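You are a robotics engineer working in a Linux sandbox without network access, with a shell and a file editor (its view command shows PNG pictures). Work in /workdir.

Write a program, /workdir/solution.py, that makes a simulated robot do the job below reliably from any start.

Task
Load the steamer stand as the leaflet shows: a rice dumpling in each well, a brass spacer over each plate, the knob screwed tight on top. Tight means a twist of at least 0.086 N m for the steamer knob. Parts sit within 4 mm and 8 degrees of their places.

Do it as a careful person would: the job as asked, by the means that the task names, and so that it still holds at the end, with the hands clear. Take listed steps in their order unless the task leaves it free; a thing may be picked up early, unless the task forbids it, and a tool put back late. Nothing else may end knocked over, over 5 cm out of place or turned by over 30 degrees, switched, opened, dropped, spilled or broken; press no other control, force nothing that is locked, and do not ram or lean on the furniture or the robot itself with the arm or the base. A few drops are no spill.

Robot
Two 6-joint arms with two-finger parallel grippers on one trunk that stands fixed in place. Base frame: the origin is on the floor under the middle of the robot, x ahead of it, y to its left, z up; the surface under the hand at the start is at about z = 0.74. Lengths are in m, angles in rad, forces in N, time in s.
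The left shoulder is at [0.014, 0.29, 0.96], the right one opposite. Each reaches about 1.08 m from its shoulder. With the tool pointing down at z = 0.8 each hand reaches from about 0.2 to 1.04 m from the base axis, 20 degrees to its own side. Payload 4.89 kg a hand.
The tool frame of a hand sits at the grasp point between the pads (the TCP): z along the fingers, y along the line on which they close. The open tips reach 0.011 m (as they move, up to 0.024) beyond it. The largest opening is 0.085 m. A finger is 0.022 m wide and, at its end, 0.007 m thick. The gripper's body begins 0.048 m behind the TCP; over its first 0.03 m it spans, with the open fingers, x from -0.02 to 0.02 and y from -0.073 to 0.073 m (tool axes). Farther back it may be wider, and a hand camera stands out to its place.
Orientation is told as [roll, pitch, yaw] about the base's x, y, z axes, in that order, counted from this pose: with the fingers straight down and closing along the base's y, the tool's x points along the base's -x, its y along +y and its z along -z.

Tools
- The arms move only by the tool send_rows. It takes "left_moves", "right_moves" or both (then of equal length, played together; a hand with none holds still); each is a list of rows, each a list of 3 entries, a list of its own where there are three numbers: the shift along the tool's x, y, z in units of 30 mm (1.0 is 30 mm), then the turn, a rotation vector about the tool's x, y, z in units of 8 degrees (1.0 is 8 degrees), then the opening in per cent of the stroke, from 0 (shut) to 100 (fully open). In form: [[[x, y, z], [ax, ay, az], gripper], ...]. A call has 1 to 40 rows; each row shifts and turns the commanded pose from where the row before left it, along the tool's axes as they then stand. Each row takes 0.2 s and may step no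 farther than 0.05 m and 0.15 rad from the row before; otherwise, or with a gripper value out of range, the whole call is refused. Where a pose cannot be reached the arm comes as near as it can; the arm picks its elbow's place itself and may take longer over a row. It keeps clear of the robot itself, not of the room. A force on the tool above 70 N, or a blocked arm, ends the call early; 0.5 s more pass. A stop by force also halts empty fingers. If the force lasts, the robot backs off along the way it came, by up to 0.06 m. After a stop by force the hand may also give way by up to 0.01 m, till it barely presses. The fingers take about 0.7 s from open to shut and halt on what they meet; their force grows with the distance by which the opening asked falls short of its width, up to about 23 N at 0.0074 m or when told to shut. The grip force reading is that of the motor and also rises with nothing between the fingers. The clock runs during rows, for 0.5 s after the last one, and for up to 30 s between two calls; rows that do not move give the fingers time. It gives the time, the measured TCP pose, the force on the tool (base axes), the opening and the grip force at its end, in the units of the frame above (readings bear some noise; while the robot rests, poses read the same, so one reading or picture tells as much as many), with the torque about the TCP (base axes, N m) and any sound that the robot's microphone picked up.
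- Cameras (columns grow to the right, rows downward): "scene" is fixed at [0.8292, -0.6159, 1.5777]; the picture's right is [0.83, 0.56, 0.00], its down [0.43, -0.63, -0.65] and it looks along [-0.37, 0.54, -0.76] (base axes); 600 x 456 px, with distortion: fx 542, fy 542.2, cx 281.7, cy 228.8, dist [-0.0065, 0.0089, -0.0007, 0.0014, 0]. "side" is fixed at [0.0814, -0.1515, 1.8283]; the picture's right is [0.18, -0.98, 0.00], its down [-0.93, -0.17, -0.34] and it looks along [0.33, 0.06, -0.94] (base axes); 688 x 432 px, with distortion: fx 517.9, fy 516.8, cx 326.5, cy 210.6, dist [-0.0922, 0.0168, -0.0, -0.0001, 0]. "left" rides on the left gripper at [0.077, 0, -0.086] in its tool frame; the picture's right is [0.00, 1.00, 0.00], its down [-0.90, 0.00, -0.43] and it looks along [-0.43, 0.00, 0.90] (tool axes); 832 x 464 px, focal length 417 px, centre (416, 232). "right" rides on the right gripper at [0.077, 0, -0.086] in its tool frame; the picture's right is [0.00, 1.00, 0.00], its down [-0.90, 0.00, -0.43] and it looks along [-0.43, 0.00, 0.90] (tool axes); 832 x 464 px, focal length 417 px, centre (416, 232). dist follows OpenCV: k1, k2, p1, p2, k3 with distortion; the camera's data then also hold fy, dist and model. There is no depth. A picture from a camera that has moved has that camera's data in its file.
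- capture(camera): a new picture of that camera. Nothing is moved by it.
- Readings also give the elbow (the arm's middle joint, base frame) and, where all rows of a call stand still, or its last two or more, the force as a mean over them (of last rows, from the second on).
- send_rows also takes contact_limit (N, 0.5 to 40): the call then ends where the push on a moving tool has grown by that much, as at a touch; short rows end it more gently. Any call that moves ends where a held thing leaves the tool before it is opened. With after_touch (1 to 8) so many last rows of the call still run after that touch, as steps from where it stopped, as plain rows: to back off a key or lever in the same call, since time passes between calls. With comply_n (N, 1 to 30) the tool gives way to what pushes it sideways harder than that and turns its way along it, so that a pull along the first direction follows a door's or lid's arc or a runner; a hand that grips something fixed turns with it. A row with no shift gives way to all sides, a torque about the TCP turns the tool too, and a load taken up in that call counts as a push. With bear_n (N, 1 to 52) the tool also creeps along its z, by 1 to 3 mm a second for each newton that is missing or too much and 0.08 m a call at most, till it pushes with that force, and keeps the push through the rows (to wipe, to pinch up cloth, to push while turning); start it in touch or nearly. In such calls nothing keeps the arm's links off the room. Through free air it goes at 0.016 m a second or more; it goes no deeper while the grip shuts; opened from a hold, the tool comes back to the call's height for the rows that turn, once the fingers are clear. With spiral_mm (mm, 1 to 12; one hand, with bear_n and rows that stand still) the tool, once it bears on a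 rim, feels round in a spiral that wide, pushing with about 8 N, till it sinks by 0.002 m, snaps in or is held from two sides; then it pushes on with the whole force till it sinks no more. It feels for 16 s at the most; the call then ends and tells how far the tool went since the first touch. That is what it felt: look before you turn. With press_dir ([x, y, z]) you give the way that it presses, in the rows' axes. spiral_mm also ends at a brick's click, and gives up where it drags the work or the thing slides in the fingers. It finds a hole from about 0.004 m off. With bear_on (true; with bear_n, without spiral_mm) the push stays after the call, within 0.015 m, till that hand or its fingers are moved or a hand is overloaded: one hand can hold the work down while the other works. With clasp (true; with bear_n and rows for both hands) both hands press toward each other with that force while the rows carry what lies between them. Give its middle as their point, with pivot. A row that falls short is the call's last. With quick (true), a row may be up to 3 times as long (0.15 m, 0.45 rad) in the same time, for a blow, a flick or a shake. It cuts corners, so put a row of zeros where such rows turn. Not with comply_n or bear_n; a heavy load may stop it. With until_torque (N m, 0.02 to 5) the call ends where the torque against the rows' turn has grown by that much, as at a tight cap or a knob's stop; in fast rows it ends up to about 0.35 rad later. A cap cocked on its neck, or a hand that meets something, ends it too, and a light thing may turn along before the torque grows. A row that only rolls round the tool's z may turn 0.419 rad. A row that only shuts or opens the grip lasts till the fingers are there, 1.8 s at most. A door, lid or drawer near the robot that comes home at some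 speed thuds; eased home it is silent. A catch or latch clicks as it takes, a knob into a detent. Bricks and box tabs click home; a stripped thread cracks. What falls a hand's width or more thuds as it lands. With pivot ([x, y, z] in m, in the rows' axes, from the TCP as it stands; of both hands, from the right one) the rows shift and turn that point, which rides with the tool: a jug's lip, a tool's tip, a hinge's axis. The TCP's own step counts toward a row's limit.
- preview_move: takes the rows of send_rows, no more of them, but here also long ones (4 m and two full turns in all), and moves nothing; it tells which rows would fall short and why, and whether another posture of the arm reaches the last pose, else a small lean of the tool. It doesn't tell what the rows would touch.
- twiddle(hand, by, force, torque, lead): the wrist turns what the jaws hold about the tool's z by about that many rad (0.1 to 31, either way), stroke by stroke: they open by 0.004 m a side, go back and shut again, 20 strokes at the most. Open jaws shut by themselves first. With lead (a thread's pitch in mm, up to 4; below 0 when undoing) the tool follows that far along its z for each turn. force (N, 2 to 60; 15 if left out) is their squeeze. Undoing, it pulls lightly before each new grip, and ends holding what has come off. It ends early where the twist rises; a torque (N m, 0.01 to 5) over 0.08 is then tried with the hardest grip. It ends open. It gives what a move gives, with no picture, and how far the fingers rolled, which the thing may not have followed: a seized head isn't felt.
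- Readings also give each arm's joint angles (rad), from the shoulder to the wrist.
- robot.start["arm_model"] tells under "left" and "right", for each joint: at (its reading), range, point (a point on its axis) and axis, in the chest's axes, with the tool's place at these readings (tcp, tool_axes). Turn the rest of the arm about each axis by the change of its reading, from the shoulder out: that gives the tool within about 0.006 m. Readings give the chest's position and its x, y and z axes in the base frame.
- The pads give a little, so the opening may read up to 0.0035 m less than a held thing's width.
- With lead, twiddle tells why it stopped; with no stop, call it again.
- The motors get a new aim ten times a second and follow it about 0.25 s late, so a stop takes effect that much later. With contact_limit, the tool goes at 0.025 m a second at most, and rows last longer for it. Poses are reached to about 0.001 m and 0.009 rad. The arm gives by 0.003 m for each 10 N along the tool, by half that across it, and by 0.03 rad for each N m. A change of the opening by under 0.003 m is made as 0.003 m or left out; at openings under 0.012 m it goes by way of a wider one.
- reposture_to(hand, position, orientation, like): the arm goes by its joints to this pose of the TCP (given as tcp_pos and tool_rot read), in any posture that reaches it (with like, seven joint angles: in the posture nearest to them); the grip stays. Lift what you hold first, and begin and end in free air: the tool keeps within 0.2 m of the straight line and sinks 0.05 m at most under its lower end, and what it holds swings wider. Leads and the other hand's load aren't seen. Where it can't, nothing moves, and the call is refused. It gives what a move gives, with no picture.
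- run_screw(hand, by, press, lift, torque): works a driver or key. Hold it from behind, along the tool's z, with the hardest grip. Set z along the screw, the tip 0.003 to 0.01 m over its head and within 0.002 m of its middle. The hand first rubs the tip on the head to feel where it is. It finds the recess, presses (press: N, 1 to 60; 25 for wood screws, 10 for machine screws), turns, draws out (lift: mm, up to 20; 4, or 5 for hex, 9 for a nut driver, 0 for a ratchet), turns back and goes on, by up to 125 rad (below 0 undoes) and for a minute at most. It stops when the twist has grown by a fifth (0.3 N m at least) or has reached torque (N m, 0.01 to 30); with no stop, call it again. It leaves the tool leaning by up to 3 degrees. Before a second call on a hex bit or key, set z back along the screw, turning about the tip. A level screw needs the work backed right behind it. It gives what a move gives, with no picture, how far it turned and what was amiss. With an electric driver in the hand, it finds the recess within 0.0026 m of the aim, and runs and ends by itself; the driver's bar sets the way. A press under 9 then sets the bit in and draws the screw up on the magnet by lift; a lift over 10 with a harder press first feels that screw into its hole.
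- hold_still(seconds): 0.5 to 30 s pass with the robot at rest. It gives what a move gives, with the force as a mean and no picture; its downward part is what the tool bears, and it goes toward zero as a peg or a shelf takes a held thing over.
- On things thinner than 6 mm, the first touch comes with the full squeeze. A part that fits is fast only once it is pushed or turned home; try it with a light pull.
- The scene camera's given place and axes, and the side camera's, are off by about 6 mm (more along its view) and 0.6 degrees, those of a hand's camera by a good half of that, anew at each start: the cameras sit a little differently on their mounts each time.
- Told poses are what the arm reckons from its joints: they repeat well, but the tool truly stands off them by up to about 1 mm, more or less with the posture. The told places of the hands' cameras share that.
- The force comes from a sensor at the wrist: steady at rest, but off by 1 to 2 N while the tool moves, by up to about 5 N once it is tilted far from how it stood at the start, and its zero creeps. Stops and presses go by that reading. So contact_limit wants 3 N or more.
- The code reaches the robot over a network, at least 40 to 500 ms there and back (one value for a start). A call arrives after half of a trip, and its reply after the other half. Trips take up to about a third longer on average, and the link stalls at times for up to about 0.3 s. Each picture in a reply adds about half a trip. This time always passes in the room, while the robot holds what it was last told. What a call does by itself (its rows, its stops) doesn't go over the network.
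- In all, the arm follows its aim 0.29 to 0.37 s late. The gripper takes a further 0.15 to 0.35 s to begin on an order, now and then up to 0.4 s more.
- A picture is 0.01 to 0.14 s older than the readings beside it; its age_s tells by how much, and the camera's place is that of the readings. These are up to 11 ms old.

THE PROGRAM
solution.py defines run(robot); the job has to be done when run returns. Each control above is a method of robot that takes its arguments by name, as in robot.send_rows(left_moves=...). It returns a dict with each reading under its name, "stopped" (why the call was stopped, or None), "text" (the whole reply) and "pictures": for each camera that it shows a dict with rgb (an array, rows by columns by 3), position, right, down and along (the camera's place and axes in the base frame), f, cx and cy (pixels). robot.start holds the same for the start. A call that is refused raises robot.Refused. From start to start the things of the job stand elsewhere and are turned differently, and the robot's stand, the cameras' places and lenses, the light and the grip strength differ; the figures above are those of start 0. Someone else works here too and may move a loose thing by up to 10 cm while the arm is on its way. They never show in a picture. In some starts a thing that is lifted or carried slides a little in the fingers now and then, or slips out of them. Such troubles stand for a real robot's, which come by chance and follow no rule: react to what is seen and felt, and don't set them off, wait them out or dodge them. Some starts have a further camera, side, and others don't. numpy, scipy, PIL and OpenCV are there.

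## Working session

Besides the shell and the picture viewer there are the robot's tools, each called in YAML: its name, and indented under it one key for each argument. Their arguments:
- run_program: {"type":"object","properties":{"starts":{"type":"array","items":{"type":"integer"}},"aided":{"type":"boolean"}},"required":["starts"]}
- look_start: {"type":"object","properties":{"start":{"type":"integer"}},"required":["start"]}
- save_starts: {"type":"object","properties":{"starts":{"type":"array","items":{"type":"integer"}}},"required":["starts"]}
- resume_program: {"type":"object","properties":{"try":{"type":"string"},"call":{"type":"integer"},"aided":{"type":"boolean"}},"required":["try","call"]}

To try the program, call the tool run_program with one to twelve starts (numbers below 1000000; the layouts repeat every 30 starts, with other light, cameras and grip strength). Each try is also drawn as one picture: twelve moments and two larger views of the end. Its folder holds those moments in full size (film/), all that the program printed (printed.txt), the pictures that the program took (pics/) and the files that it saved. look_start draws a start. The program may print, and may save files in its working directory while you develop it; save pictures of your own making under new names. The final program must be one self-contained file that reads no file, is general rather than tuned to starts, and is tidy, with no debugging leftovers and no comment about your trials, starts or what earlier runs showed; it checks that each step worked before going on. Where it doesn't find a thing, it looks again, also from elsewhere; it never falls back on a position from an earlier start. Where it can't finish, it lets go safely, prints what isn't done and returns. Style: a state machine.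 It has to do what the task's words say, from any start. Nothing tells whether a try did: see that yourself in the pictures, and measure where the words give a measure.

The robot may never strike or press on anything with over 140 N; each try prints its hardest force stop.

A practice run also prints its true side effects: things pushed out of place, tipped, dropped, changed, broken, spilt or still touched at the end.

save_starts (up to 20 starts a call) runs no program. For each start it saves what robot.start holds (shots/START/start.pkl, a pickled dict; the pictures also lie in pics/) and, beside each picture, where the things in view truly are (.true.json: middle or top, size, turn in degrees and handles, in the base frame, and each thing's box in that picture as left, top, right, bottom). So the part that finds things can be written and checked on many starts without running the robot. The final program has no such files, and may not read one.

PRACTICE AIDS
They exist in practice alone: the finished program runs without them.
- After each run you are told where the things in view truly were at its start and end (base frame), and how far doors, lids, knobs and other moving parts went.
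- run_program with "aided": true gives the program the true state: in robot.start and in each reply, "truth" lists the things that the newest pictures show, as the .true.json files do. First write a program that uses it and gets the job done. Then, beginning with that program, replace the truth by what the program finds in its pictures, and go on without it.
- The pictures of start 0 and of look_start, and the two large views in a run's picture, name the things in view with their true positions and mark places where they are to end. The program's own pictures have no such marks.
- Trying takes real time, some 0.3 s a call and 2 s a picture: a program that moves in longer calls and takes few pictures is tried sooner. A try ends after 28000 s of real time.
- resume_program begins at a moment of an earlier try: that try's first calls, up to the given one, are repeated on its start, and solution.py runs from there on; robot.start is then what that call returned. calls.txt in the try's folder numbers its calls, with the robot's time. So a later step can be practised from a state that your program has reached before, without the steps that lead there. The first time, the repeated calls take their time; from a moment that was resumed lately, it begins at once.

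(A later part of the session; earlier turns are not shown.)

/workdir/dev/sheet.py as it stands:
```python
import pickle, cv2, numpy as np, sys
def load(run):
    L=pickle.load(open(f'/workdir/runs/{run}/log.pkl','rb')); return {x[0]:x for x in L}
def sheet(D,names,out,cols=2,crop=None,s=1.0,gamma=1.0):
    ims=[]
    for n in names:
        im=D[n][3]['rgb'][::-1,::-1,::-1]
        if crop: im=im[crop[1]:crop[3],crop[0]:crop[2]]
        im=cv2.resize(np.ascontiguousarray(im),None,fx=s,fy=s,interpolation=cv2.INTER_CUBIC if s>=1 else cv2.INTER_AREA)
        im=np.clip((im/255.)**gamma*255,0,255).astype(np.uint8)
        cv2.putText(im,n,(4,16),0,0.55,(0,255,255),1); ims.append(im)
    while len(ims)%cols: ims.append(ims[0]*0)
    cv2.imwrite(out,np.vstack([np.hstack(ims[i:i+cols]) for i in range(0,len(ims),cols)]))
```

```bash
cd /workdir; sed -n 296,462p src/f_job.py
```

```text
        shifts = np.vstack([shifts + (0, side, 0) for side in (-0.0007, 0, 0.0007)]) @ self.hand.pose.rot.T
        yaws = range(-21, 22, 3) if self.shape is PLATE else self.shape.yaws
        pads, sightings = Pose(np.array([0, 0, 0.018])), []
        for swung in (0, -1.5, 1.5, -3, 3, -5, 5, -8, 8, -12, 12) if self.shape is not DUMPLING else (0,):
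            guess = self.hand.pose @ Pose(pads.pos, about_y(swung)) @ pads.inverse() @ self.held
            tries = [Pose(guess.pos, guess.rot @ about_z(yaw)) for yaw in yaws]
            sightings.append(best_fit(self.shape, view, tries, shifts, doubt(0.002, 0.002, 3)))
            if sightings[-1].match > (0.55 if self.shape is PLATE else 0.7):
                break
        return max(sightings, key=lambda s: s.match + 0.01 * s.spots)

    def sight_held(self, view):
        """Measures how the part sits in the fingers, where it may have slid or swung."""
        hand, shape = self.hand, self.shape
        guess, sighting = hand.pose @ self.held, self.fit_held(view)
        if sighting.match < 0.35 and sighting.spots < 6:
            raise Trouble("the part is not seen in the fingers")
        turned = Pose(guess.pos, guess.rot @ about_z(wrap(sighting.pose.yaw - guess.yaw)))
        slid = sighting.pose.step_from(turned)
        part = fuse([sighting], turned, np.hypot(doubt(0.0008, 0.002, 3), slid))[0]
        if shape is not PLATE:
            part = Pose(part.pos, swing(guess.rot[:, 2], part.rot[:, 2]) @ guess.rot)
        self.held = hand.pose.inverse() @ part

    def past_held(self, view):
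        """The part of the view that is hidden by neither the fingers nor what they hold."""
        skin = (self.hand.pose @ self.held).place(SKINS[self.shape.name])
        return self.hand.without_fingers(view).without([skin], 8)

    def look_with_held(self, hover):
        """Measures the held part from hover, and returns the view past it."""
        hand = self.hand
        if np.abs(hover.step_from(hand.pose)).max() > 0.012:
            hand.move(hover, stride=0.03)
        self.feel_held()
        view = hand.look(hide_fingers=False)
        if self.shape is not DUMPLING:
            self.sight_held(view)
        return self.past_held(view)

    def clearer_hover(self, view):
        """A pose level with the present one from which more of the stack shows past the held part, or None."""
        hand, shifts = self.hand, level_grid(0.12, 0.01)
        points, _, _ = view.edges_of(self.scene.top_shape, self.scene.top)
        shown = view.sees(view.project(points - shifts[:, None])).mean(1)
        merits = np.minimum(shown, 0.35) - 0.8 * np.linalg.norm(shifts, axis=1)
        hovers = (hand.pose.shifted(shift) for shift in shifts[np.argsort(-merits)[:30]])
        return next((hover for hover in hovers if hand.suits(hover) and hand.reaches([hover])), None)

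    def take(self, grasp, part):
        """Goes down to grasp from just above it and shuts the fingers on the part, which has the given pose."""
        hand = self.hand
        hand.move(grasp.shifted(UP * 0.028))
        if hand.descend(grasp, 3.5):
            self.scene.distrust(self.part)
            raise Trouble("the fingers met something on the way down")
        (hand.pinch if self.shape is DUMPLING else hand.grip)(self.grip.shut_to)
        self.held = self.hold(hand.pose, part)
        self.held.pos[1], self.fumbles, self.home = 0.0, 0, hand.pose @ self.held
        self.feel_held()
        self.scene.dumplings = {well: s for well, s in self.scene.dumplings.items() if s is not self.part}

    def let_go(self, retreat):
        self.held = self.release = None
        self.hand.grip(max(self.grip.let_go, self.hand.width + 0.004))
        self.hand.move(self.hand.pose.shifted(retreat), stride=0.02)

    def put_back(self):
        """Sets the held part down: a plate where it came from, any other on a free spot of the tray."""
        hand, release = self.hand, self.release or self.home @ self.held.inverse()
        if self.shape is not PLATE and not self.release:
            moved = release.shifted(self.scene.free_spot(self.part) - self.home.pos)
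            release = moved if hand.suits(moved) and hand.reaches(hand.route(moved)) else release
        self.scene.distrust(self.part)
        hand.travel(release.shifted(UP * 0.015))
        hand.descend(release, 3, 0.003)
        self.let_go(0.05 * UP)

    def foot(self):
        return (self.hand.pose @ self.held).pos[2]

    def come_over_rod(self):
        self.hand.move(self.over_seat(ROD_TOP + 0.014, self.held), stride=0.02)
        self.hand.move(self.over_seat(ROD_TOP + 0.005, self.held), stride=0.005)

    def feel_for_rod(self):
        down = (-UP @ self.hand.pose.rot).tolist()
        self.hand.send([[[0, 0, 0], [0, 0, 0], self.hand.percent]] * 2, bear_n=4, spiral_mm=4, press_dir=down)

    def sight_seated(self, view):
        """The plate, spacer or knob on the rod in its place, or None. A knob counts anywhere on its thread."""
        scene = self.scene
        if self.shape is PLATE:
            seat = self.seat(self.stagger())
            sighting = search(PLATES_ON_ROD[self.tier], view, seat, doubt(0.004, 0.002, 1), 0.008, range(-60, 60, 3))
            return sighting if convinces(sighting) and abs(sighting.pose.pos[2] - seat.pos[2]) < 0.004 else None
        below = scene.sight_top(self.hand, view)
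        if not below:
            return None
        scene.note_top(self.hand, [below])
        seat = self.seat(0)
        sighting = best_fit(self.shape, view, [Pose(seat.pos, about_z(yaw)) for yaw in self.shape.yaws],
                            np.outer(np.arange(-3, 11) * 0.001, UP), doubt(0.0005, 0.003))
        low = abs(sighting.pose.pos[2] - seat.pos[2]) < (0.013 if self.shape is KNOB else 0.004)
        return sighting if convinces(sighting) and low and apart(sighting.pose.pos, seat.pos) < 0.003 else None

    def side_view(self):
        hand = self.hand
        return hand.watch(self.seat(0).pos, 0.26, 15, hand.neutral(Pose(self.scene.top.pos, tool(0)))) or hand.look()

    # ------------------------------------------------------------ the states

    def find_stand(self):
        """Finds the stand and the leaflet behind it. The search for parts begins on either side of the stand."""
        scene = self.scene
        scene.seek_stack(self.hands["left"], np.array([0.52, 0.15, TABLE]))
        scene.survey_leaflet(self.hands["left"])
        scene.area = {side: scene.top.pos + (-0.02, 0.27 * hand.sign, 0) for side, hand in self.hands.items()}
        return self.find_part

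    def find_part(self):
        """Looks for a loose part of the kind that comes next, first where such parts were last seen."""
        hand, scene, name = self.hand, self.scene, self.shape.name
        if self.hands["left"].calibrated and self.too_far():
            return self.draw_stand
        if scene.plates and not hand.calibrated:
            scene.view_stack(hand)
            scene.calibrate(hand, scene.top_shape, scene.top)
        if self.lost and self.shape is not PLATE:
            self.choices = scene.strays(hand, name)
            if self.choices:
                return self.inspect
        self.lost = False
        points = scene.lookouts(hand, scene.area[hand.side])
        for count, point in enumerate(2 * points):
            if count == len(points):    # the second time round, any part may have fallen over
                scene.upright = []
            scene.survey(hand, point, name)
            found = [s for s in scene.things if s.shape.name == name and self.misses_at(s) < 3]
            self.choices = ([s for s in found if s.shape is PLATE or s.match > FAINT and scene.trusts(s)]
                            or self.first_confirmed(found))
            if self.choices and not hand.calibrated:
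                return self.calibrate_on_board
            if any(scene.trusts(s) for s in self.choices):
                self.choices = [s for s in self.choices if scene.trusts(s)]
                return self.plan
            if self.choices:
                return self.inspect
        raise Defeat(f"no {name} is to be seen")

    def calibrate_on_board(self):
        """Uses a loose plate to find how the left camera sits."""
        plate = min(self.choices, key=lambda s: apart(s.pose.pos, (0.6, 0.3)) + self.misses_at(s))
        self.scene.area[self.hand.side] = np.mean([s.pose.pos for s in self.choices], 0)
        self.misses.append(plate.pose.pos)
        self.scene.calibrate(self.hand, PLATE, plate.pose)
        self.misses.pop()
        return self.find_part

    def draw_stand(self):
        """Lifts the stand a little by its rod and sets it down nearer, where the right hand reaches all its wells."""
        self.count_try("the stand is first brought nearer")
        hand, scene = self.hands["left"], self.scene
        scene.view_stack(hand)
        over_rod = at_height(scene.top.pos, ROD_TOP + 0.014)
        grasp = Pose(over_rod, tool(hand.neutral(Pose(over_rod, tool(0)))))
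        if not hand.reaches(hand.route(grasp)):
```

```bash
cd /workdir; python3 -c "
from PIL import Image
ims=[Image.open(f'runs/042_start208/pics/{n}_right.png').convert('RGB') for n in ('132','159','163','169')]
W,H=ims[0].size
o=Image.new('RGB',(2*W,2*H))
for i,im in enumerate(ims): o.paste(im,((i%2)*W,(i//2)*H))
o.save('view/a.png')"; sed -n 118,172p runs/042_start208/calls.txt | cut -c1-170
```

```text
118 143.5 s send_rows
119 144.8 s send_rows
120 145.9 s hold_still
121 146.9 s hold_still
122 148.1 s hold_still
123 149.1 s hold_still
124 150.2 s hold_still
125 151.9 s send_rows
126 157.6 s send_rows
127 157.7 s capture
128 159.6 s send_rows
129 159.6 s capture
130 162.3 s send_rows
131 163.6 s send_rows
132 165.0 s send_rows
133 165.0 s preview_move
134 167.5 s send_rows
135 167.6 s capture
136 167.9 s preview_move
137 167.9 s preview_move
138 175.1 s send_rows
139 175.1 s capture
140 175.3 s preview_move
141 177.6 s send_rows
142 177.7 s preview_move
143 181.0 s send_rows
144 181.1 s capture
145 184.1 s preview_move
146 184.2 s preview_move
147 184.2 s preview_move
148 184.3 s preview_move
149 184.4 s preview_move
150 184.4 s preview_move
151 184.5 s preview_move
152 184.6 s preview_move
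153 184.6 s preview_move
154 184.7 s preview_move
155 184.8 s preview_move
156 184.8 s preview_move
157 184.9 s preview_move
158 185.0 s preview_move
159 185.1 s preview_move
160 185.1 s preview_move
161 185.2 s preview_move
162 185.3 s preview_move
163 185.3 s preview_move
164 185.4 s preview_move
165 185.5 s preview_move
166 185.5 s preview_move
167 185.6 s preview_move
168 185.7 s preview_move
169 190.2 s preview_move
170 193.7 s send_rows
171 194.7 s send_rows
172 196.6 s send_rows
```

View /workdir/view/a.png

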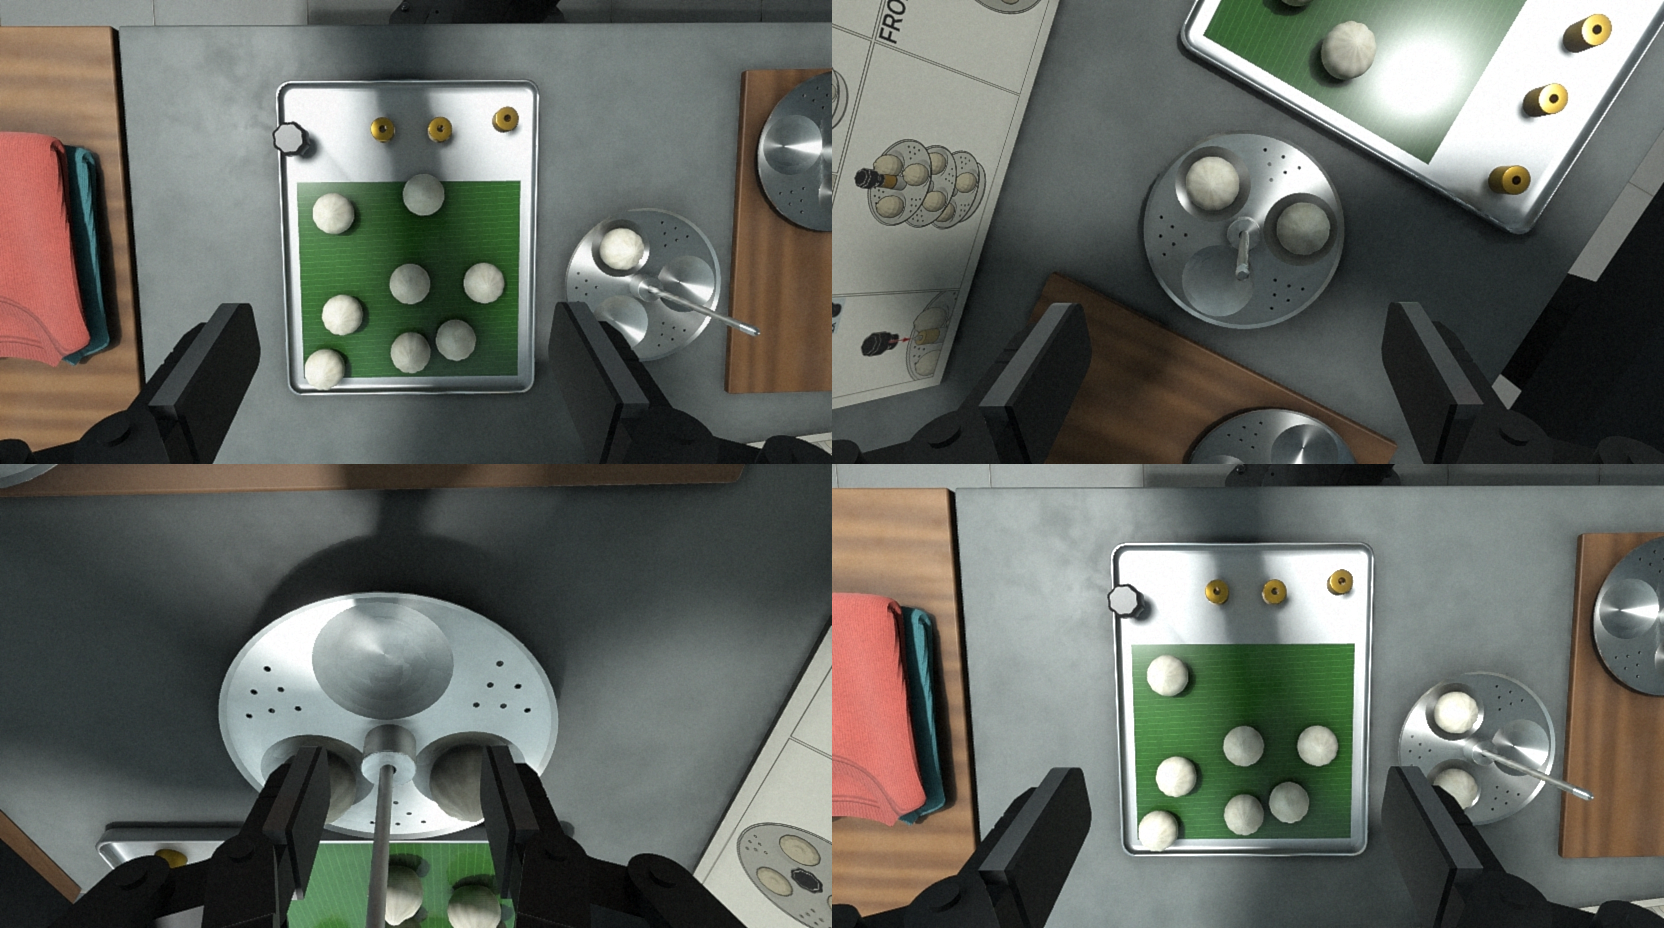

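```bash
cd /workdir; cat src/c_vision.py; cat dev/lib.py
```

```text
# ---------------------------------------------------------------- pictures

BINS = 12    # classes of edge direction


class View:
    """One picture of a hand camera. mount corrects the camera's told place and axes (a shift and a turn)."""

    def __init__(self, picture, mount):
        self.rgb = picture["rgb"].astype(np.float32)
        axes = Rotation.from_matrix(np.stack([picture[k] for k in ("right", "down", "along")], 1)).as_matrix()
        self.told = Pose(np.array(picture["position"], float), axes)
        self.mount = mount.copy()
        self.camera = self.told @ Pose(mount[:3], turn(mount[3:]))
        self.f = float(picture["f"])
        self.centre = np.array([picture["cx"], picture["cy"]], float) - 0.5
        self.clear = np.zeros(self.rgb.shape[:2], np.uint8)
        self.clear[4:-4, 4:-4] = 1

    def project(self, points):
        rays = self.camera.local(points)
        return rays[..., :2] / np.maximum(rays[..., 2:], 0.01) * self.f + self.centre

    def on_level(self, pixels, z):
        """Where the rays through these pixels meet the level z."""
        flat = (np.asarray(pixels, float) - self.centre) / self.f
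        rays = np.concatenate([flat, np.ones(flat.shape[:-1] + (1,))], -1) @ self.camera.rot.T
        return self.camera.pos + rays * (z - self.camera.pos[2]) / np.minimum(rays[..., 2:], -0.05)

    def pixel_size(self, point):
        return max(self.camera.local(point)[2], 0.05) / self.f

    def without(self, things, margin):
        """The same view with the outlines of these convex point sets left out of all measurements."""
        view = copy.copy(self)
        view.clear = self.clear.copy()
        for points in things:
            hull = cv2.convexHull(np.round(np.clip(self.project(points), -4000, 4000)).astype(np.int32))
            cv2.fillConvexPoly(view.clear, hull, 0)
            cv2.polylines(view.clear, [hull], True, 0, 2 * margin)
        return view

    def index(self, pixels):
        """Flat indices of pixels; those outside the picture land on its hidden border."""
        rows, columns = self.clear.shape
        return (np.clip(pixels[..., 1] + 0.5, 0, rows - 1).astype(np.int32) * columns
                + np.clip(pixels[..., 0] + 0.5, 0, columns - 1).astype(np.int32))

    def sees(self, pixels):
        return self.clear.ravel()[self.index(pixels)] > 0

    @staticmethod
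    def sample(image, pixels):
        grid = np.ascontiguousarray(pixels, np.float32).reshape(len(pixels), -1, 2)
        values = cv2.remap(image, grid, None, cv2.INTER_LINEAR, borderMode=cv2.BORDER_REPLICATE)
        return values.reshape(pixels.shape[:-1] + image.shape[2:])

    @cached_property
    def smooth(self):
        return cv2.GaussianBlur(self.rgb, (0, 0), 0.9)

    @cached_property
    def grey(self):
        return self.smooth.mean(2)

    @cached_property
    def slopes(self):
        return [cv2.Sobel(self.smooth, cv2.CV_32F, *order, scale=1 / (8 * math.sqrt(3))) for order in ((1, 0), (0, 1))]

    @cached_property
    def level(self):
        return cv2.GaussianBlur(self.grey, (0, 0), 4) + 25

    @cached_property
    def edge_maps(self):
        """For each direction, how near each pixel lies to an edge whose normal has that direction (0 to 1)."""
        gx, gy = self.slopes
        xx, yy, xy = (gx * gx).sum(2), (gy * gy).sum(2), (gx * gy).sum(2)
        angle = 0.5 * np.arctan2(2 * xy, xx - yy)
        strength = np.sqrt(np.hypot(xx - yy, 2 * xy))
        grid = np.dstack(np.meshgrid(*[np.arange(n, dtype=np.float32) for n in strength.shape[::-1]]))
        across = np.dstack([np.cos(angle), np.sin(angle)])
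        crest = (strength >= self.sample(strength, grid + across)) & (strength >= self.sample(strength, grid - across))
        weight = np.clip((strength / self.level - 0.008) / 0.022, 0, 1) * crest
        maps = []
        for k in range(BINS):
            facing = np.clip((np.cos(2 * (angle - k * math.pi / BINS)) - 0.6) / 0.25, 0, 1)
            near = cv2.dilate((weight * facing).astype(np.float32), np.ones((3, 3), np.uint8))
            maps.append(cv2.GaussianBlur(near, (0, 0), 1.0).ravel())
        return np.array(maps)

    @cached_property
    def spot_strength(self):
        """How much darker each pixel is than its ring of neighbours."""
        best = np.zeros_like(self.grey)
        for size in (1.0, 2.2):
            image = cv2.GaussianBlur(np.log(self.grey + 25), (0, 0), size)
            xx, yy, xy = (cv2.Sobel(image, cv2.CV_32F, *order, scale=0.25) for order in ((2, 0), (0, 2), (1, 1)))
            best = np.maximum(best, ((xx + yy) / 2 - np.hypot((xx - yy) / 2, xy)) * (size ** 2 + 1.5))
        return best

    @cached_property
    def spot_map(self):
        near = cv2.dilate(np.clip((self.spot_strength - 0.008) / 0.025, 0, 1), np.ones((3, 3), np.uint8))
        return cv2.GaussianBlur(near, (0, 0), 1.2).ravel()

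    def edges_of(self, shape, pose):
        """The shape's edge points in the base frame, their pixels and their normals in the picture."""
        points, ways = shape.contours(pose.local(self.camera.pos))
        points = pose.place(points)
        pixels = self.project(points)
        along = unit(self.project(points + 0.0005 * ways @ pose.rot.T) - pixels)
        return points, pixels, np.c_[along[:, 1], -along[:, 0]]

    def find_edges(self, pixels, normals, reach):
        """How far along each normal the likeliest edge lies, and how much it is to be trusted."""
        steps = np.arange(-reach - 0.5, reach + 0.51, 0.5)
        line = pixels[:, None] + steps[None, :, None] * normals[:, None]
        aside = np.c_[-normals[:, 1], normals[:, 0]][:, None]
        gx, gy = (sum(self.sample(s, line + k * aside) for k in (-1.5, 0, 1.5)) / 3 for s in self.slopes)
        nx, ny = normals[:, 0, None, None], normals[:, 1, None, None]
        across, along = np.linalg.norm(gx * nx + gy * ny, axis=2), np.linalg.norm(gy * nx - gx * ny, axis=2)
        crest = (across[:, 1:-1] >= across[:, :-2]) & (across[:, 1:-1] > across[:, 2:])
        crest &= (across > 1.5 * along)[:, 1:-1] & self.sees(line)[:, 1:-1]
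        merit = crest * across[:, 1:-1] * np.exp(-(steps[1:-1] / reach) ** 2)
        rows, best = np.arange(len(pixels)), merit.argmax(1) + 1
        before, peak, after = (across[rows, best + k] for k in (-1, 0, 1))
        offset = steps[best] + np.clip(0.25 * (after - before) / (2 * peak - before - after + 1e-6), -0.25, 0.25)
        trust = np.clip((peak / self.sample(self.level, pixels) - 0.005) / 0.02, 0, 1)
        return offset, trust * (merit.max(1) > 0)

    def find_spots(self, pixels, reach):
        """The shift from each pixel to the nearest dark spot, and how much it is to be trusted."""
        steps = np.arange(-math.ceil(reach), math.ceil(reach) + 1)
        grid = np.dstack(np.meshgrid(steps, steps)).reshape(-1, 2)
        around = np.round(pixels)[:, None] + grid
        strength = self.sample(self.spot_strength, around)
        peak = around[np.arange(len(pixels)), (strength * np.exp(-(grid ** 2).sum(1) / (2 * reach) ** 2)).argmax(1)]
        patch = np.dstack(np.meshgrid([-2, -1, 0, 1, 2], [-2, -1, 0, 1, 2])).reshape(-1, 2)
        values = self.sample(self.spot_strength, peak[:, None] + patch)
        mass = np.maximum(values - 0.4 * values[:, 12:13], 0) + 1e-9
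        shift = peak + mass @ patch / mass.sum(1, keepdims=True) - pixels
        return shift, np.clip((values[:, 12] - 0.008) / 0.02, 0, 1) * self.sees(pixels)

    def motion(self, points, origin):
        """How the points' pixels move with a shift of the part and a turn about its origin (n x 2 x 6)."""
        rays = self.camera.local(points)
        slope = np.zeros((len(points), 2, 3))
        slope[:, 0, 0] = slope[:, 1, 1] = 1
        slope[:, :, 2] = -rays[:, :2] / rays[:, 2:]
        slope = slope * (self.f / rays[:, 2, None, None]) @ self.camera.rot.T
        return np.concatenate([slope, np.cross((points - origin)[:, None], slope)], 2)


@dataclass(eq=False)
class Sighting:
    """A shape fitted to one view. info and pull are the normal equations of a further step from pose."""
    shape: Shape
    view: View
    pose: Pose
    info: np.ndarray
    pull: np.ndarray
    match: float     # share of the visible edge points that lie on an edge
    shown: float     # share of the edge points that are visible
    spots: int       # steam holes found in their places


def doubt(across, height, lean=0.2, yaw=30.0):
    """Standard deviations of a pose, as a step in the base's axes."""
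    return np.r_[across, across, height, np.radians([lean, lean, yaw])]


def fit(shape, view, guess, spread, reaches=(5, 3, 2, 2)):
    """Draws the shape onto the edges and spots near guess; spread tells how far guess is in doubt."""
    pose, stiffness = guess, np.diag(1 / spread ** 2)
    play = shape.slack / view.pixel_size(guess.pos)
    for reach in reaches:
        points, pixels, normals = view.edges_of(shape, pose)
        visible = view.sees(pixels)
        miss, trust = view.find_edges(pixels, normals, reach + round(play / 2))
        trust = trust * visible
        rows = np.einsum("ni,nij->nj", normals, view.motion(points, pose.pos))
        edges = len(rows)
        if len(shape.spots):
            points = pose.place(shape.spots)
            shift, spot_trust = view.find_spots(view.project(points), reach)
            rows = np.vstack([rows, view.motion(points, pose.pos).reshape(-1, 6)])
            miss, trust = np.r_[miss, shift.ravel()], np.r_[trust, 4 * np.repeat(spot_trust, 2)]
        scale = max(0.3 * reach, 0.6 * play)
        step = np.zeros(6)
        for _ in range(6):
            weight = trust / (1 + ((miss - rows @ step) / scale) ** 2) / scale ** 2
            info = rows.T @ (rows * weight[:, None])
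            step = np.linalg.solve(info + stiffness, rows.T @ (weight * miss) - stiffness @ pose.step_from(guess))
        pose, miss = pose.stepped(step), miss - rows @ step
    hit = (np.abs(miss) < max(1.2, play)) & (trust > 0.25)
    return Sighting(shape, view, pose, info, rows.T @ (weight * miss), hit[:edges].sum() / max(visible.sum(), 10),
                    visible.mean(), int(hit[edges:].reshape(-1, 2).all(1).sum()))


def rate(shape, view, pose, shifts):
    """For each shift of the pose, how well the shape's edges and spots agree with the picture (0 to 1)."""
    points, _, normals = view.edges_of(shape, pose)
    facing = np.round(np.arctan2(normals[:, 1], normals[:, 0]) * BINS / math.pi).astype(int) % BINS
    index = view.index(view.project(points + shifts[:, None]))
    visible = view.clear.ravel()[index]
    total, count = (view.edge_maps[facing, index] * visible).sum(1), visible.sum(1)
    if len(shape.spots):
        index = view.index(view.project(pose.place(shape.spots) + shifts[:, None]))
        visible = view.clear.ravel()[index]
        total, count = total + 8 * (view.spot_map[index] * visible).sum(1), count + 8 * visible.sum(1)
    return total / (count + 0.1 * len(points) + 5)


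def level_grid(reach, step):
    line = np.arange(-round(reach / step), round(reach / step) + 1) * step
    return np.dstack(np.meshgrid(line, line, 0.0)).reshape(-1, 3)


def best_fit(shape, view, tries, shifts, spread):
    """Fits the shape from that one of the tries, and that shift of it, which agrees best with the picture."""
    rates = np.array([rate(shape, view, pose, shifts) for pose in tries]) - 3 * np.linalg.norm(shifts, axis=1)
    which, where = np.unravel_index(rates.argmax(), rates.shape)
    return fit(shape, view, tries[which].shifted(shifts[where]), spread)


def search(shape, view, guess, spread, reach, yaws=None):
    """Fits the shape within reach of guess, at any of the turns in yaws."""
    ray = guess.pos - view.camera.pos
    rises = [0.0] if spread[2] < 0.004 else [-spread[2], 0.0, spread[2]]
    tries = [Pose(guess.pos + ray * rise / min(ray[2], -0.1), guess.rot @ about_z(yaw))
             for yaw in yaws or shape.yaws for rise in rises]
    return best_fit(shape, view, tries, level_grid(reach, 2 * view.pixel_size(guess.pos)), spread)


def fuse(sightings, guess, spread, mount_spread=1e-6):
    """The pose, and the camera's mount, that suit all the sightings best; also their worst disagreement (m)."""
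    mount = sightings[-1].view.mount
    info = np.diag(1 / np.r_[spread, np.broadcast_to(mount_spread, 6)] ** 2)
    pull, terms = np.zeros(12), []
    for s in sightings:
        ray, axes = s.pose.pos - s.view.camera.pos, s.view.camera.rot
        lever = np.block([[axes, -skew(ray) @ axes], [np.zeros((3, 3)), axes]])
        noise = lever @ np.diag([0.0002 ** 2] * 3 + [0.0008 ** 2] * 3) @ lever.T
        noise[:3, :3] += np.outer(ray, ray) * (0.4 * s.shape.slack / s.shape.radius) ** 2
        noise[3:, 3:] += np.diag(np.radians([0.3, 0.3, 0.15]) ** 2)
        soften = np.linalg.inv(np.eye(6) + s.info @ noise)
        rows = np.hstack([np.eye(6), -lever])
        miss = s.pose.step_from(guess) + lever @ (mount - s.view.mount)
        info += rows.T @ soften @ s.info @ rows
        pull += rows.T @ soften @ (s.info @ miss + s.pull)
        terms.append((rows, miss, ray))
    step = np.linalg.solve(info, pull)
    worst = max(np.linalg.norm(np.cross((rows @ step - miss)[:3], unit(ray))) for rows, miss, ray in terms)
    return guess.stepped(step[:6]), mount + step[6:], worst


def scan(shape, view, rest, most):
    """The poses in the whole view, best first, in which the shape would fit; they are level shifts of rest."""
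    found = []
    rows, columns = view.clear.shape
    corners = view.on_level([[0, 0], [columns, 0], [0, rows], [columns, rows]], rest.pos[2])
    low = np.maximum(corners.min(0), view.camera.pos - 0.42)
    high = np.minimum(corners.max(0), view.camera.pos + 0.42)
    for x in np.arange(low[0], high[0] + 0.04, 0.04):
        for y in np.arange(low[1], high[1] + 0.04, 0.04):
            middle = np.array([x, y, rest.pos[2]])
            if np.any(np.abs(view.project(middle) - view.centre) > view.centre + 30):
                continue
            shifts = level_grid(0.021, 2 * view.pixel_size(middle))
            rates = rate(shape, view, Pose(middle, rest.rot), shifts)
            for _ in range(2):
                best = rates.argmax()
                found.append((rates[best], middle + shifts[best]))
                rates = rates * (np.linalg.norm(shifts - shifts[best], axis=1) > shape.radius)
    places = []
    for value, place in sorted(found, key=lambda item: -item[0]):
        if value > 0.3 and len(places) < most and all(apart(place, other) > shape.radius for other in places):
            places.append(place)
    return [Pose(place, rest.rot) for place in places]


def colour_at(view, points):
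    """The median colour at those of the points that are in clear view."""
    pixels = view.project(points)
    pixels = pixels[view.sees(pixels)]
    return np.median(view.sample(view.smooth, pixels), 0) if len(pixels) else np.zeros(3)


def is_brass(colour, may_mirror_leaf):
    red, green, blue = colour
    return red > 1.7 * blue + 5 and green > max(0.66 * red, 1.5 * blue) and (may_mirror_leaf or green < 0.97 * red + 3)


def is_green(colour):
    return (colour[..., 1] > 1.12 * colour[..., 0]) & (colour[..., 1] > 1.12 * colour[..., 2]) & (colour[..., 1] > 20)


def has_dark_edge(s):
    """Whether a band inside the knob's outline is darker than the ground outside; its middle may glare."""
    _, outline, _ = s.view.edges_of(TUMBLES["knob"].shape, s.pose)
    middle = outline.mean(0)
    bands = s.view.sample(s.view.grey, middle + np.multiply.outer((1.3, 0.94, 0.88, 0.82), outline - middle))
    return np.mean(bands[1:].min(0) < 0.88 * bands[0]) > 0.6


def is_plain(s):
    """Whether the sighting has a sharp outline round a light and even inside, as a dumpling has and a glint has not."""
    view = s.view
    _, outline, normals = view.edges_of(s.shape, s.pose)
    spokes = outline - outline.mean(0)
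    inside = outline - np.multiply.outer((0.3, 0.55, 0.8), spokes)
    grey = np.median(view.sample(view.grey, inside))
    slope = np.linalg.norm(np.dstack([view.sample(slopes, inside) for slopes in view.slopes]), axis=2)
    miss, trust = view.find_edges(outline, normals, 2)
    return (grey > 0.4 * np.percentile(view.grey, 90)
            and np.percentile(slope, 90) * np.linalg.norm(spokes, axis=1).mean() < 1.3 * (grey + 25)
            and np.mean(((np.abs(miss) < 1.5) & (trust > 0.99))[view.sees(outline)]) > 0.5)


def convinces(s):
    """Whether the sighting really shows its part."""
    if s.shape.name not in TUMBLES:
        return s.shown > 0.15 and (s.match > (0.7 if len(s.shape.spots) else 0.6) or s.match > 0.4 and s.spots >= 4)
    if s.match < 0.52 or s.shown < 0.6:
        return False
    if s.shape.name == "knob":
        return has_dark_edge(s)
    side, top = (colour_at(s.view, s.pose.place(circle(0.66 * s.shape.radius, share * s.shape.height, 16)))
                 for share in (0.65, 1.0))
    if s.shape.name == "spacer":
        return is_brass(side, s.match > 0.8) or is_brass(top, False)
    return side.min() > max(25, 0.62 * side.max())


def shows_rod(view, pos, foot):
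    """Whether the rod rises from a stand or plate that stands on the level foot at pos."""
    end = Pose(pos + UP * (ROD_TOP - foot))
    return search(ROD_END, view, end, doubt(0.002, 0.002), 0.003).match > 0.55


def detect(shape, view, z, play=0.003):
    """All the convincing sightings of an upright shape whose foot is within about play of the level z."""
    plate = len(shape.spots) > 0
    spread = doubt(0.004, play, 5 if plate else 0.2)
    found = [search(shape, view, pose, spread, 0.004 if plate else 0.002)
             for pose in scan(PLATE_RIM if plate else shape, view, Pose(UP * z), 5 if plate else 20)]
    found = [s for s in found if convinces(s) and s.shown > 0.55 and (s.spots >= 6 or not plate)]
    return sorted(found, key=lambda s: -s.match)


def detect_fallen(tumble, view, z):
    """All the convincing sightings of a part that lies on its side on the level z."""
    found = [fit(tumble.shape, view, pose, doubt(0.003, 0.002, 1, 10))
             for rest in tumble.rests(UP * z) if 80 < rest.lean < 100 for pose in scan(tumble.shape, view, rest, 5)]
    return [s for s in found if s.match > 0.65 and convinces(s)]


def attitude(tumble, views, point):
    """How a part lies on the level of point, from its outlines in several views; also how well they match."""
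    def sight(pose, lean):
        return [best_fit(tumble.shape, view, [pose], level_grid(0.004, 0.001), doubt(0.002, 0.001, lean, lean))
                for view in views]

    def match(sightings):
        return np.mean([s.match for s in sightings])

    results = []
    for pose, _ in sorted(((pose, match(sight(pose, 0.2))) for pose in tumble.rests(point)), key=lambda r: -r[1])[:5]:
        pose = fuse(sight(pose, 8), pose, doubt(0.004, 0.002, 8, 12))[0]
        results.append((pose, match(sight(pose, 0.2))))
    return max(results, key=lambda result: result[1])


def find_leaflet(view, stand):
    """The pose of the leaflet's foot, the first straight edge behind the stand; unseen, it counts as close behind."""
    shifts, yaws = np.outer(np.arange(0.09, 0.36, 0.001), (1, 0, 0)), range(-12, 13)
    rates = np.array([rate(LEAFLET_FOOT, view, Pose(stand, about_z(yaw)), shifts) for yaw in yaws])
    if rates.max() < 0.5:
        return Pose(stand + (0.14, 0, 0))
    near = rates[:, :np.argmax(rates.max(0) >= 0.5) + 6]
    yaw, shift = np.unravel_index(near.argmax(), near.shape)
    return Pose(stand + shifts[shift], about_z(yaws[yaw]))


def find_tray(view):
    """The tray's pose, from the green leaf that lines its one end; None unless all the leaf is in view."""
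    green = cv2.morphologyEx(is_green(view.smooth).astype(np.uint8) * view.clear, cv2.MORPH_OPEN, np.ones((3, 3)))
    count, labels, stats, _ = cv2.connectedComponentsWithStats(green)
    if count < 2:
        return None
    ground = view.on_level(np.argwhere(labels == 1 + stats[1:, cv2.CC_STAT_AREA].argmax())[:, ::-1], TRAY_FLOOR)
    centre, sides, yaw = cv2.minAreaRect((ground[:, :2] * 1000).astype(np.float32))
    if np.abs(np.sort(sides) / 1000 - LEAF_SIDES).max() > 0.012:
        return None
    yaw += 0 if sides[0] < sides[1] else 90
    ends = [Pose(at_height(np.array(centre) / 1000, TABLE), about_z(yaw + flip)) for flip in (0, 180)]
    return max(ends, key=lambda pose: rate(TRAY, view, pose, level_grid(0.002, 0.002)).max())


import sys, pickle, glob, time, types
sys.path.insert(0,'/workdir/dev')
import numpy as np
np.set_printoptions(precision=2,suppress=True,linewidth=170)
_src=''.join(open(f).read() for f in sorted(glob.glob('/workdir/src/*.py')))
exec(compile(_src,'solution','exec'))
from sheet import load
def draw(view, items, crop=None, s=2, gamma=0.8, label=''):
    im=np.clip((view.rgb[:,:,::-1]/255.)**gamma*255,0,255).astype(np.uint8)
    im=im.copy(); edge=cv2.morphologyEx(view.clear,cv2.MORPH_GRADIENT,np.ones((2,2),np.uint8))>0; im[edge]=(255,128,0)
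    im=cv2.resize(im,None,fx=s,fy=s,interpolation=cv2.INTER_CUBIC)
    for shape,pose in items:
        _,px,_=view.edges_of(shape,pose)
        for u in px: cv2.circle(im,tuple(np.round(np.clip((u+.5)*s-.5,-9999,9999)).astype(int).tolist()),1,(0,0,255),-1)
        for u in view.project(pose.place(shape.spots)): cv2.circle(im,tuple(np.round(np.clip((u+.5)*s-.5,-9999,9999)).astype(int).tolist()),int(4*s),(0,255,0),1)
    if crop is not None:
        cx,cy,w,h=crop; im=cv2.getRectSubPix(im,(int(w*s),int(h*s)),(float(int(cx*s)),float(int(cy*s))))
    im=np.ascontiguousarray(im[::-1,::-1]); cv2.putText(im,label,(4,14),0,0.45,(0,255,255),1)
    return im
def tile(ims,out,cols):
    ims=list(ims)
    while len(ims)%cols: ims.append(ims[0]*0)
    cv2.imwrite(out,np.vstack([np.hstack(ims[i:i+cols]) for i in range(0,len(ims),cols)]))
def truths(rec,name): return [t for t in rec[4] if t['name']==name]
def tpose(t,h): return Pose(np.array(t['centre'])-UP*h/2, about_z(t['yaw']+90))
CAM=Pose(np.array([0.077,0,-0.0866]),Rotation.from_matrix(np.array([[0,1,0],[-0.903,0,-0.429],[-0.429,0,0.903]]).T).as_matrix())
MOUNTS=pickle.load(open('/workdir/dev/mounts.pkl','rb'))
def mview(rec,m,margin=4):
    v=View(rec[3],m); H=v.told@CAM.inverse()
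    if margin:
        v=v.without([H.place(p) for p in finger_parts(rec[2][rec[1]+'_gripper_width'])],margin)
    v.hand=H
    return v
import json, os
def run_dir(r): return glob.glob(f'/workdir/runs/{r}')[0]
def pic_of(run,n,side=None):
    F=[f for f in sorted(glob.glob(f'{run_dir(run)}/pics/*.png'),key=lambda f:int(os.path.basename(f).split('_')[0])) if not os.path.basename(f).startswith('000') and f.endswith(('left.png','right.png'))]
    N=sorted(fits_of(run)); f=F[len(F)-len(N)+N.index(n)]; j=json.load(open(f[:-4]+'.json'))
    j['rgb']=cv2.imread(f)[:,:,::-1]; return j
def fits_of(run): return {p['n']:p for p in pickle.load(open(run_dir(run)+'/fits.pkl','rb'))}
def view_of(run,n,margin=3):
    P=fits_of(run)[n]; v=View(pic_of(run,n,P['side']),P['mount']); H=v.told@CAMERA.inverse()
    if margin: v=v.without([H.place(p) for p in finger_parts(P['width'])],margin)
    v.hand=H; v.rec=P; v.items=[(eval(k),Pose(p,r)) for k,p,r,m in P['fits']]
    return v
def show(run,ns,out='/workdir/view/a.png',cols=3,s=0.7,zoom=None,marks=True,gamma=0.8):
    ims=[]
    for n in ns:
        r,n=(run,n) if isinstance(n,int) else n
        v=view_of(r,n); lab=f"{r} #{n} {v.rec['state']}"
        crop=(416,232,740,464) if not zoom else (*v.project(v.items[0][1].place(UP*.012)),zoom,zoom)
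        ims.append(draw(v,v.items if marks else [],crop,s,gamma,lab))
    tile(ims,out,cols)
```

```bash
cd /workdir; cat dev/build.sh; ls dev; ls runs | tail -50 | tr '\n' ' '; nproc
```

```text
#!/bin/bash
cd /workdir; cat src/*.py > solution.py
if [ "$1" != clean ]; then
echo "_STATES='find_stand find_part plan pick carry aim follow_stand thread set_dumpling start_knob spin_knob tighten unscrew check_wells check_rod recover finish calibrate seek_stack reposition turn_plate draw_stand survey_leaflet confirm inspect strays give_up'.split()" >> solution.py
cat dev/debug.py >> solution.py; [ -n "$1" ] && echo "$1" >> solution.py; fi
python3 -c "import ast;ast.parse(open('/workdir/solution.py').read())" && wc -l solution.py
ba0.py
base.py
build.sh
crop.py
debug.py
e1.py
e2.py
e3.py
e4.py
e5.py
endjudge.py
endpics.py
lib.py
meas.py
meas2.py
mounts.pkl
p11.py
p13.py
p15.py
p16.py
p17.py
p18.py
p19.py
p21.py
p22.py
p23.py
p24.py
p26.py
p27.py
rep.py
sheet.py
sol_026.py
sol_032.py
sol_034.py
sol_035.py
sol_040.py
sol_clean_040.py
sol_clean_041.py
sol_dev_keep.py
src_v1
sub.py
summ.py
026_start13 026_start2 026_start4 027_start10 028_start10 029_start10 030_start10 031_start10 032_start0 032_start29 032_start6 032_start7 032_start8 032_start9 033_start8 034_start12 034_start14 034_start15 034_start16 034_start17 034_start8 035_start18 035_start19 035_start20 035_start21 035_start22 035_start24 036_start21 037_start21 038_start21 039_start21 040_start25 040_start26 040_start27 040_start28 040_start29 040_start3 040_start9 041_start101 041_start102 041_start103 041_start104 041_start105 041_start106 042_start207 042_start208 042_start209 042_start210 042_start211 042_start212 2
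```

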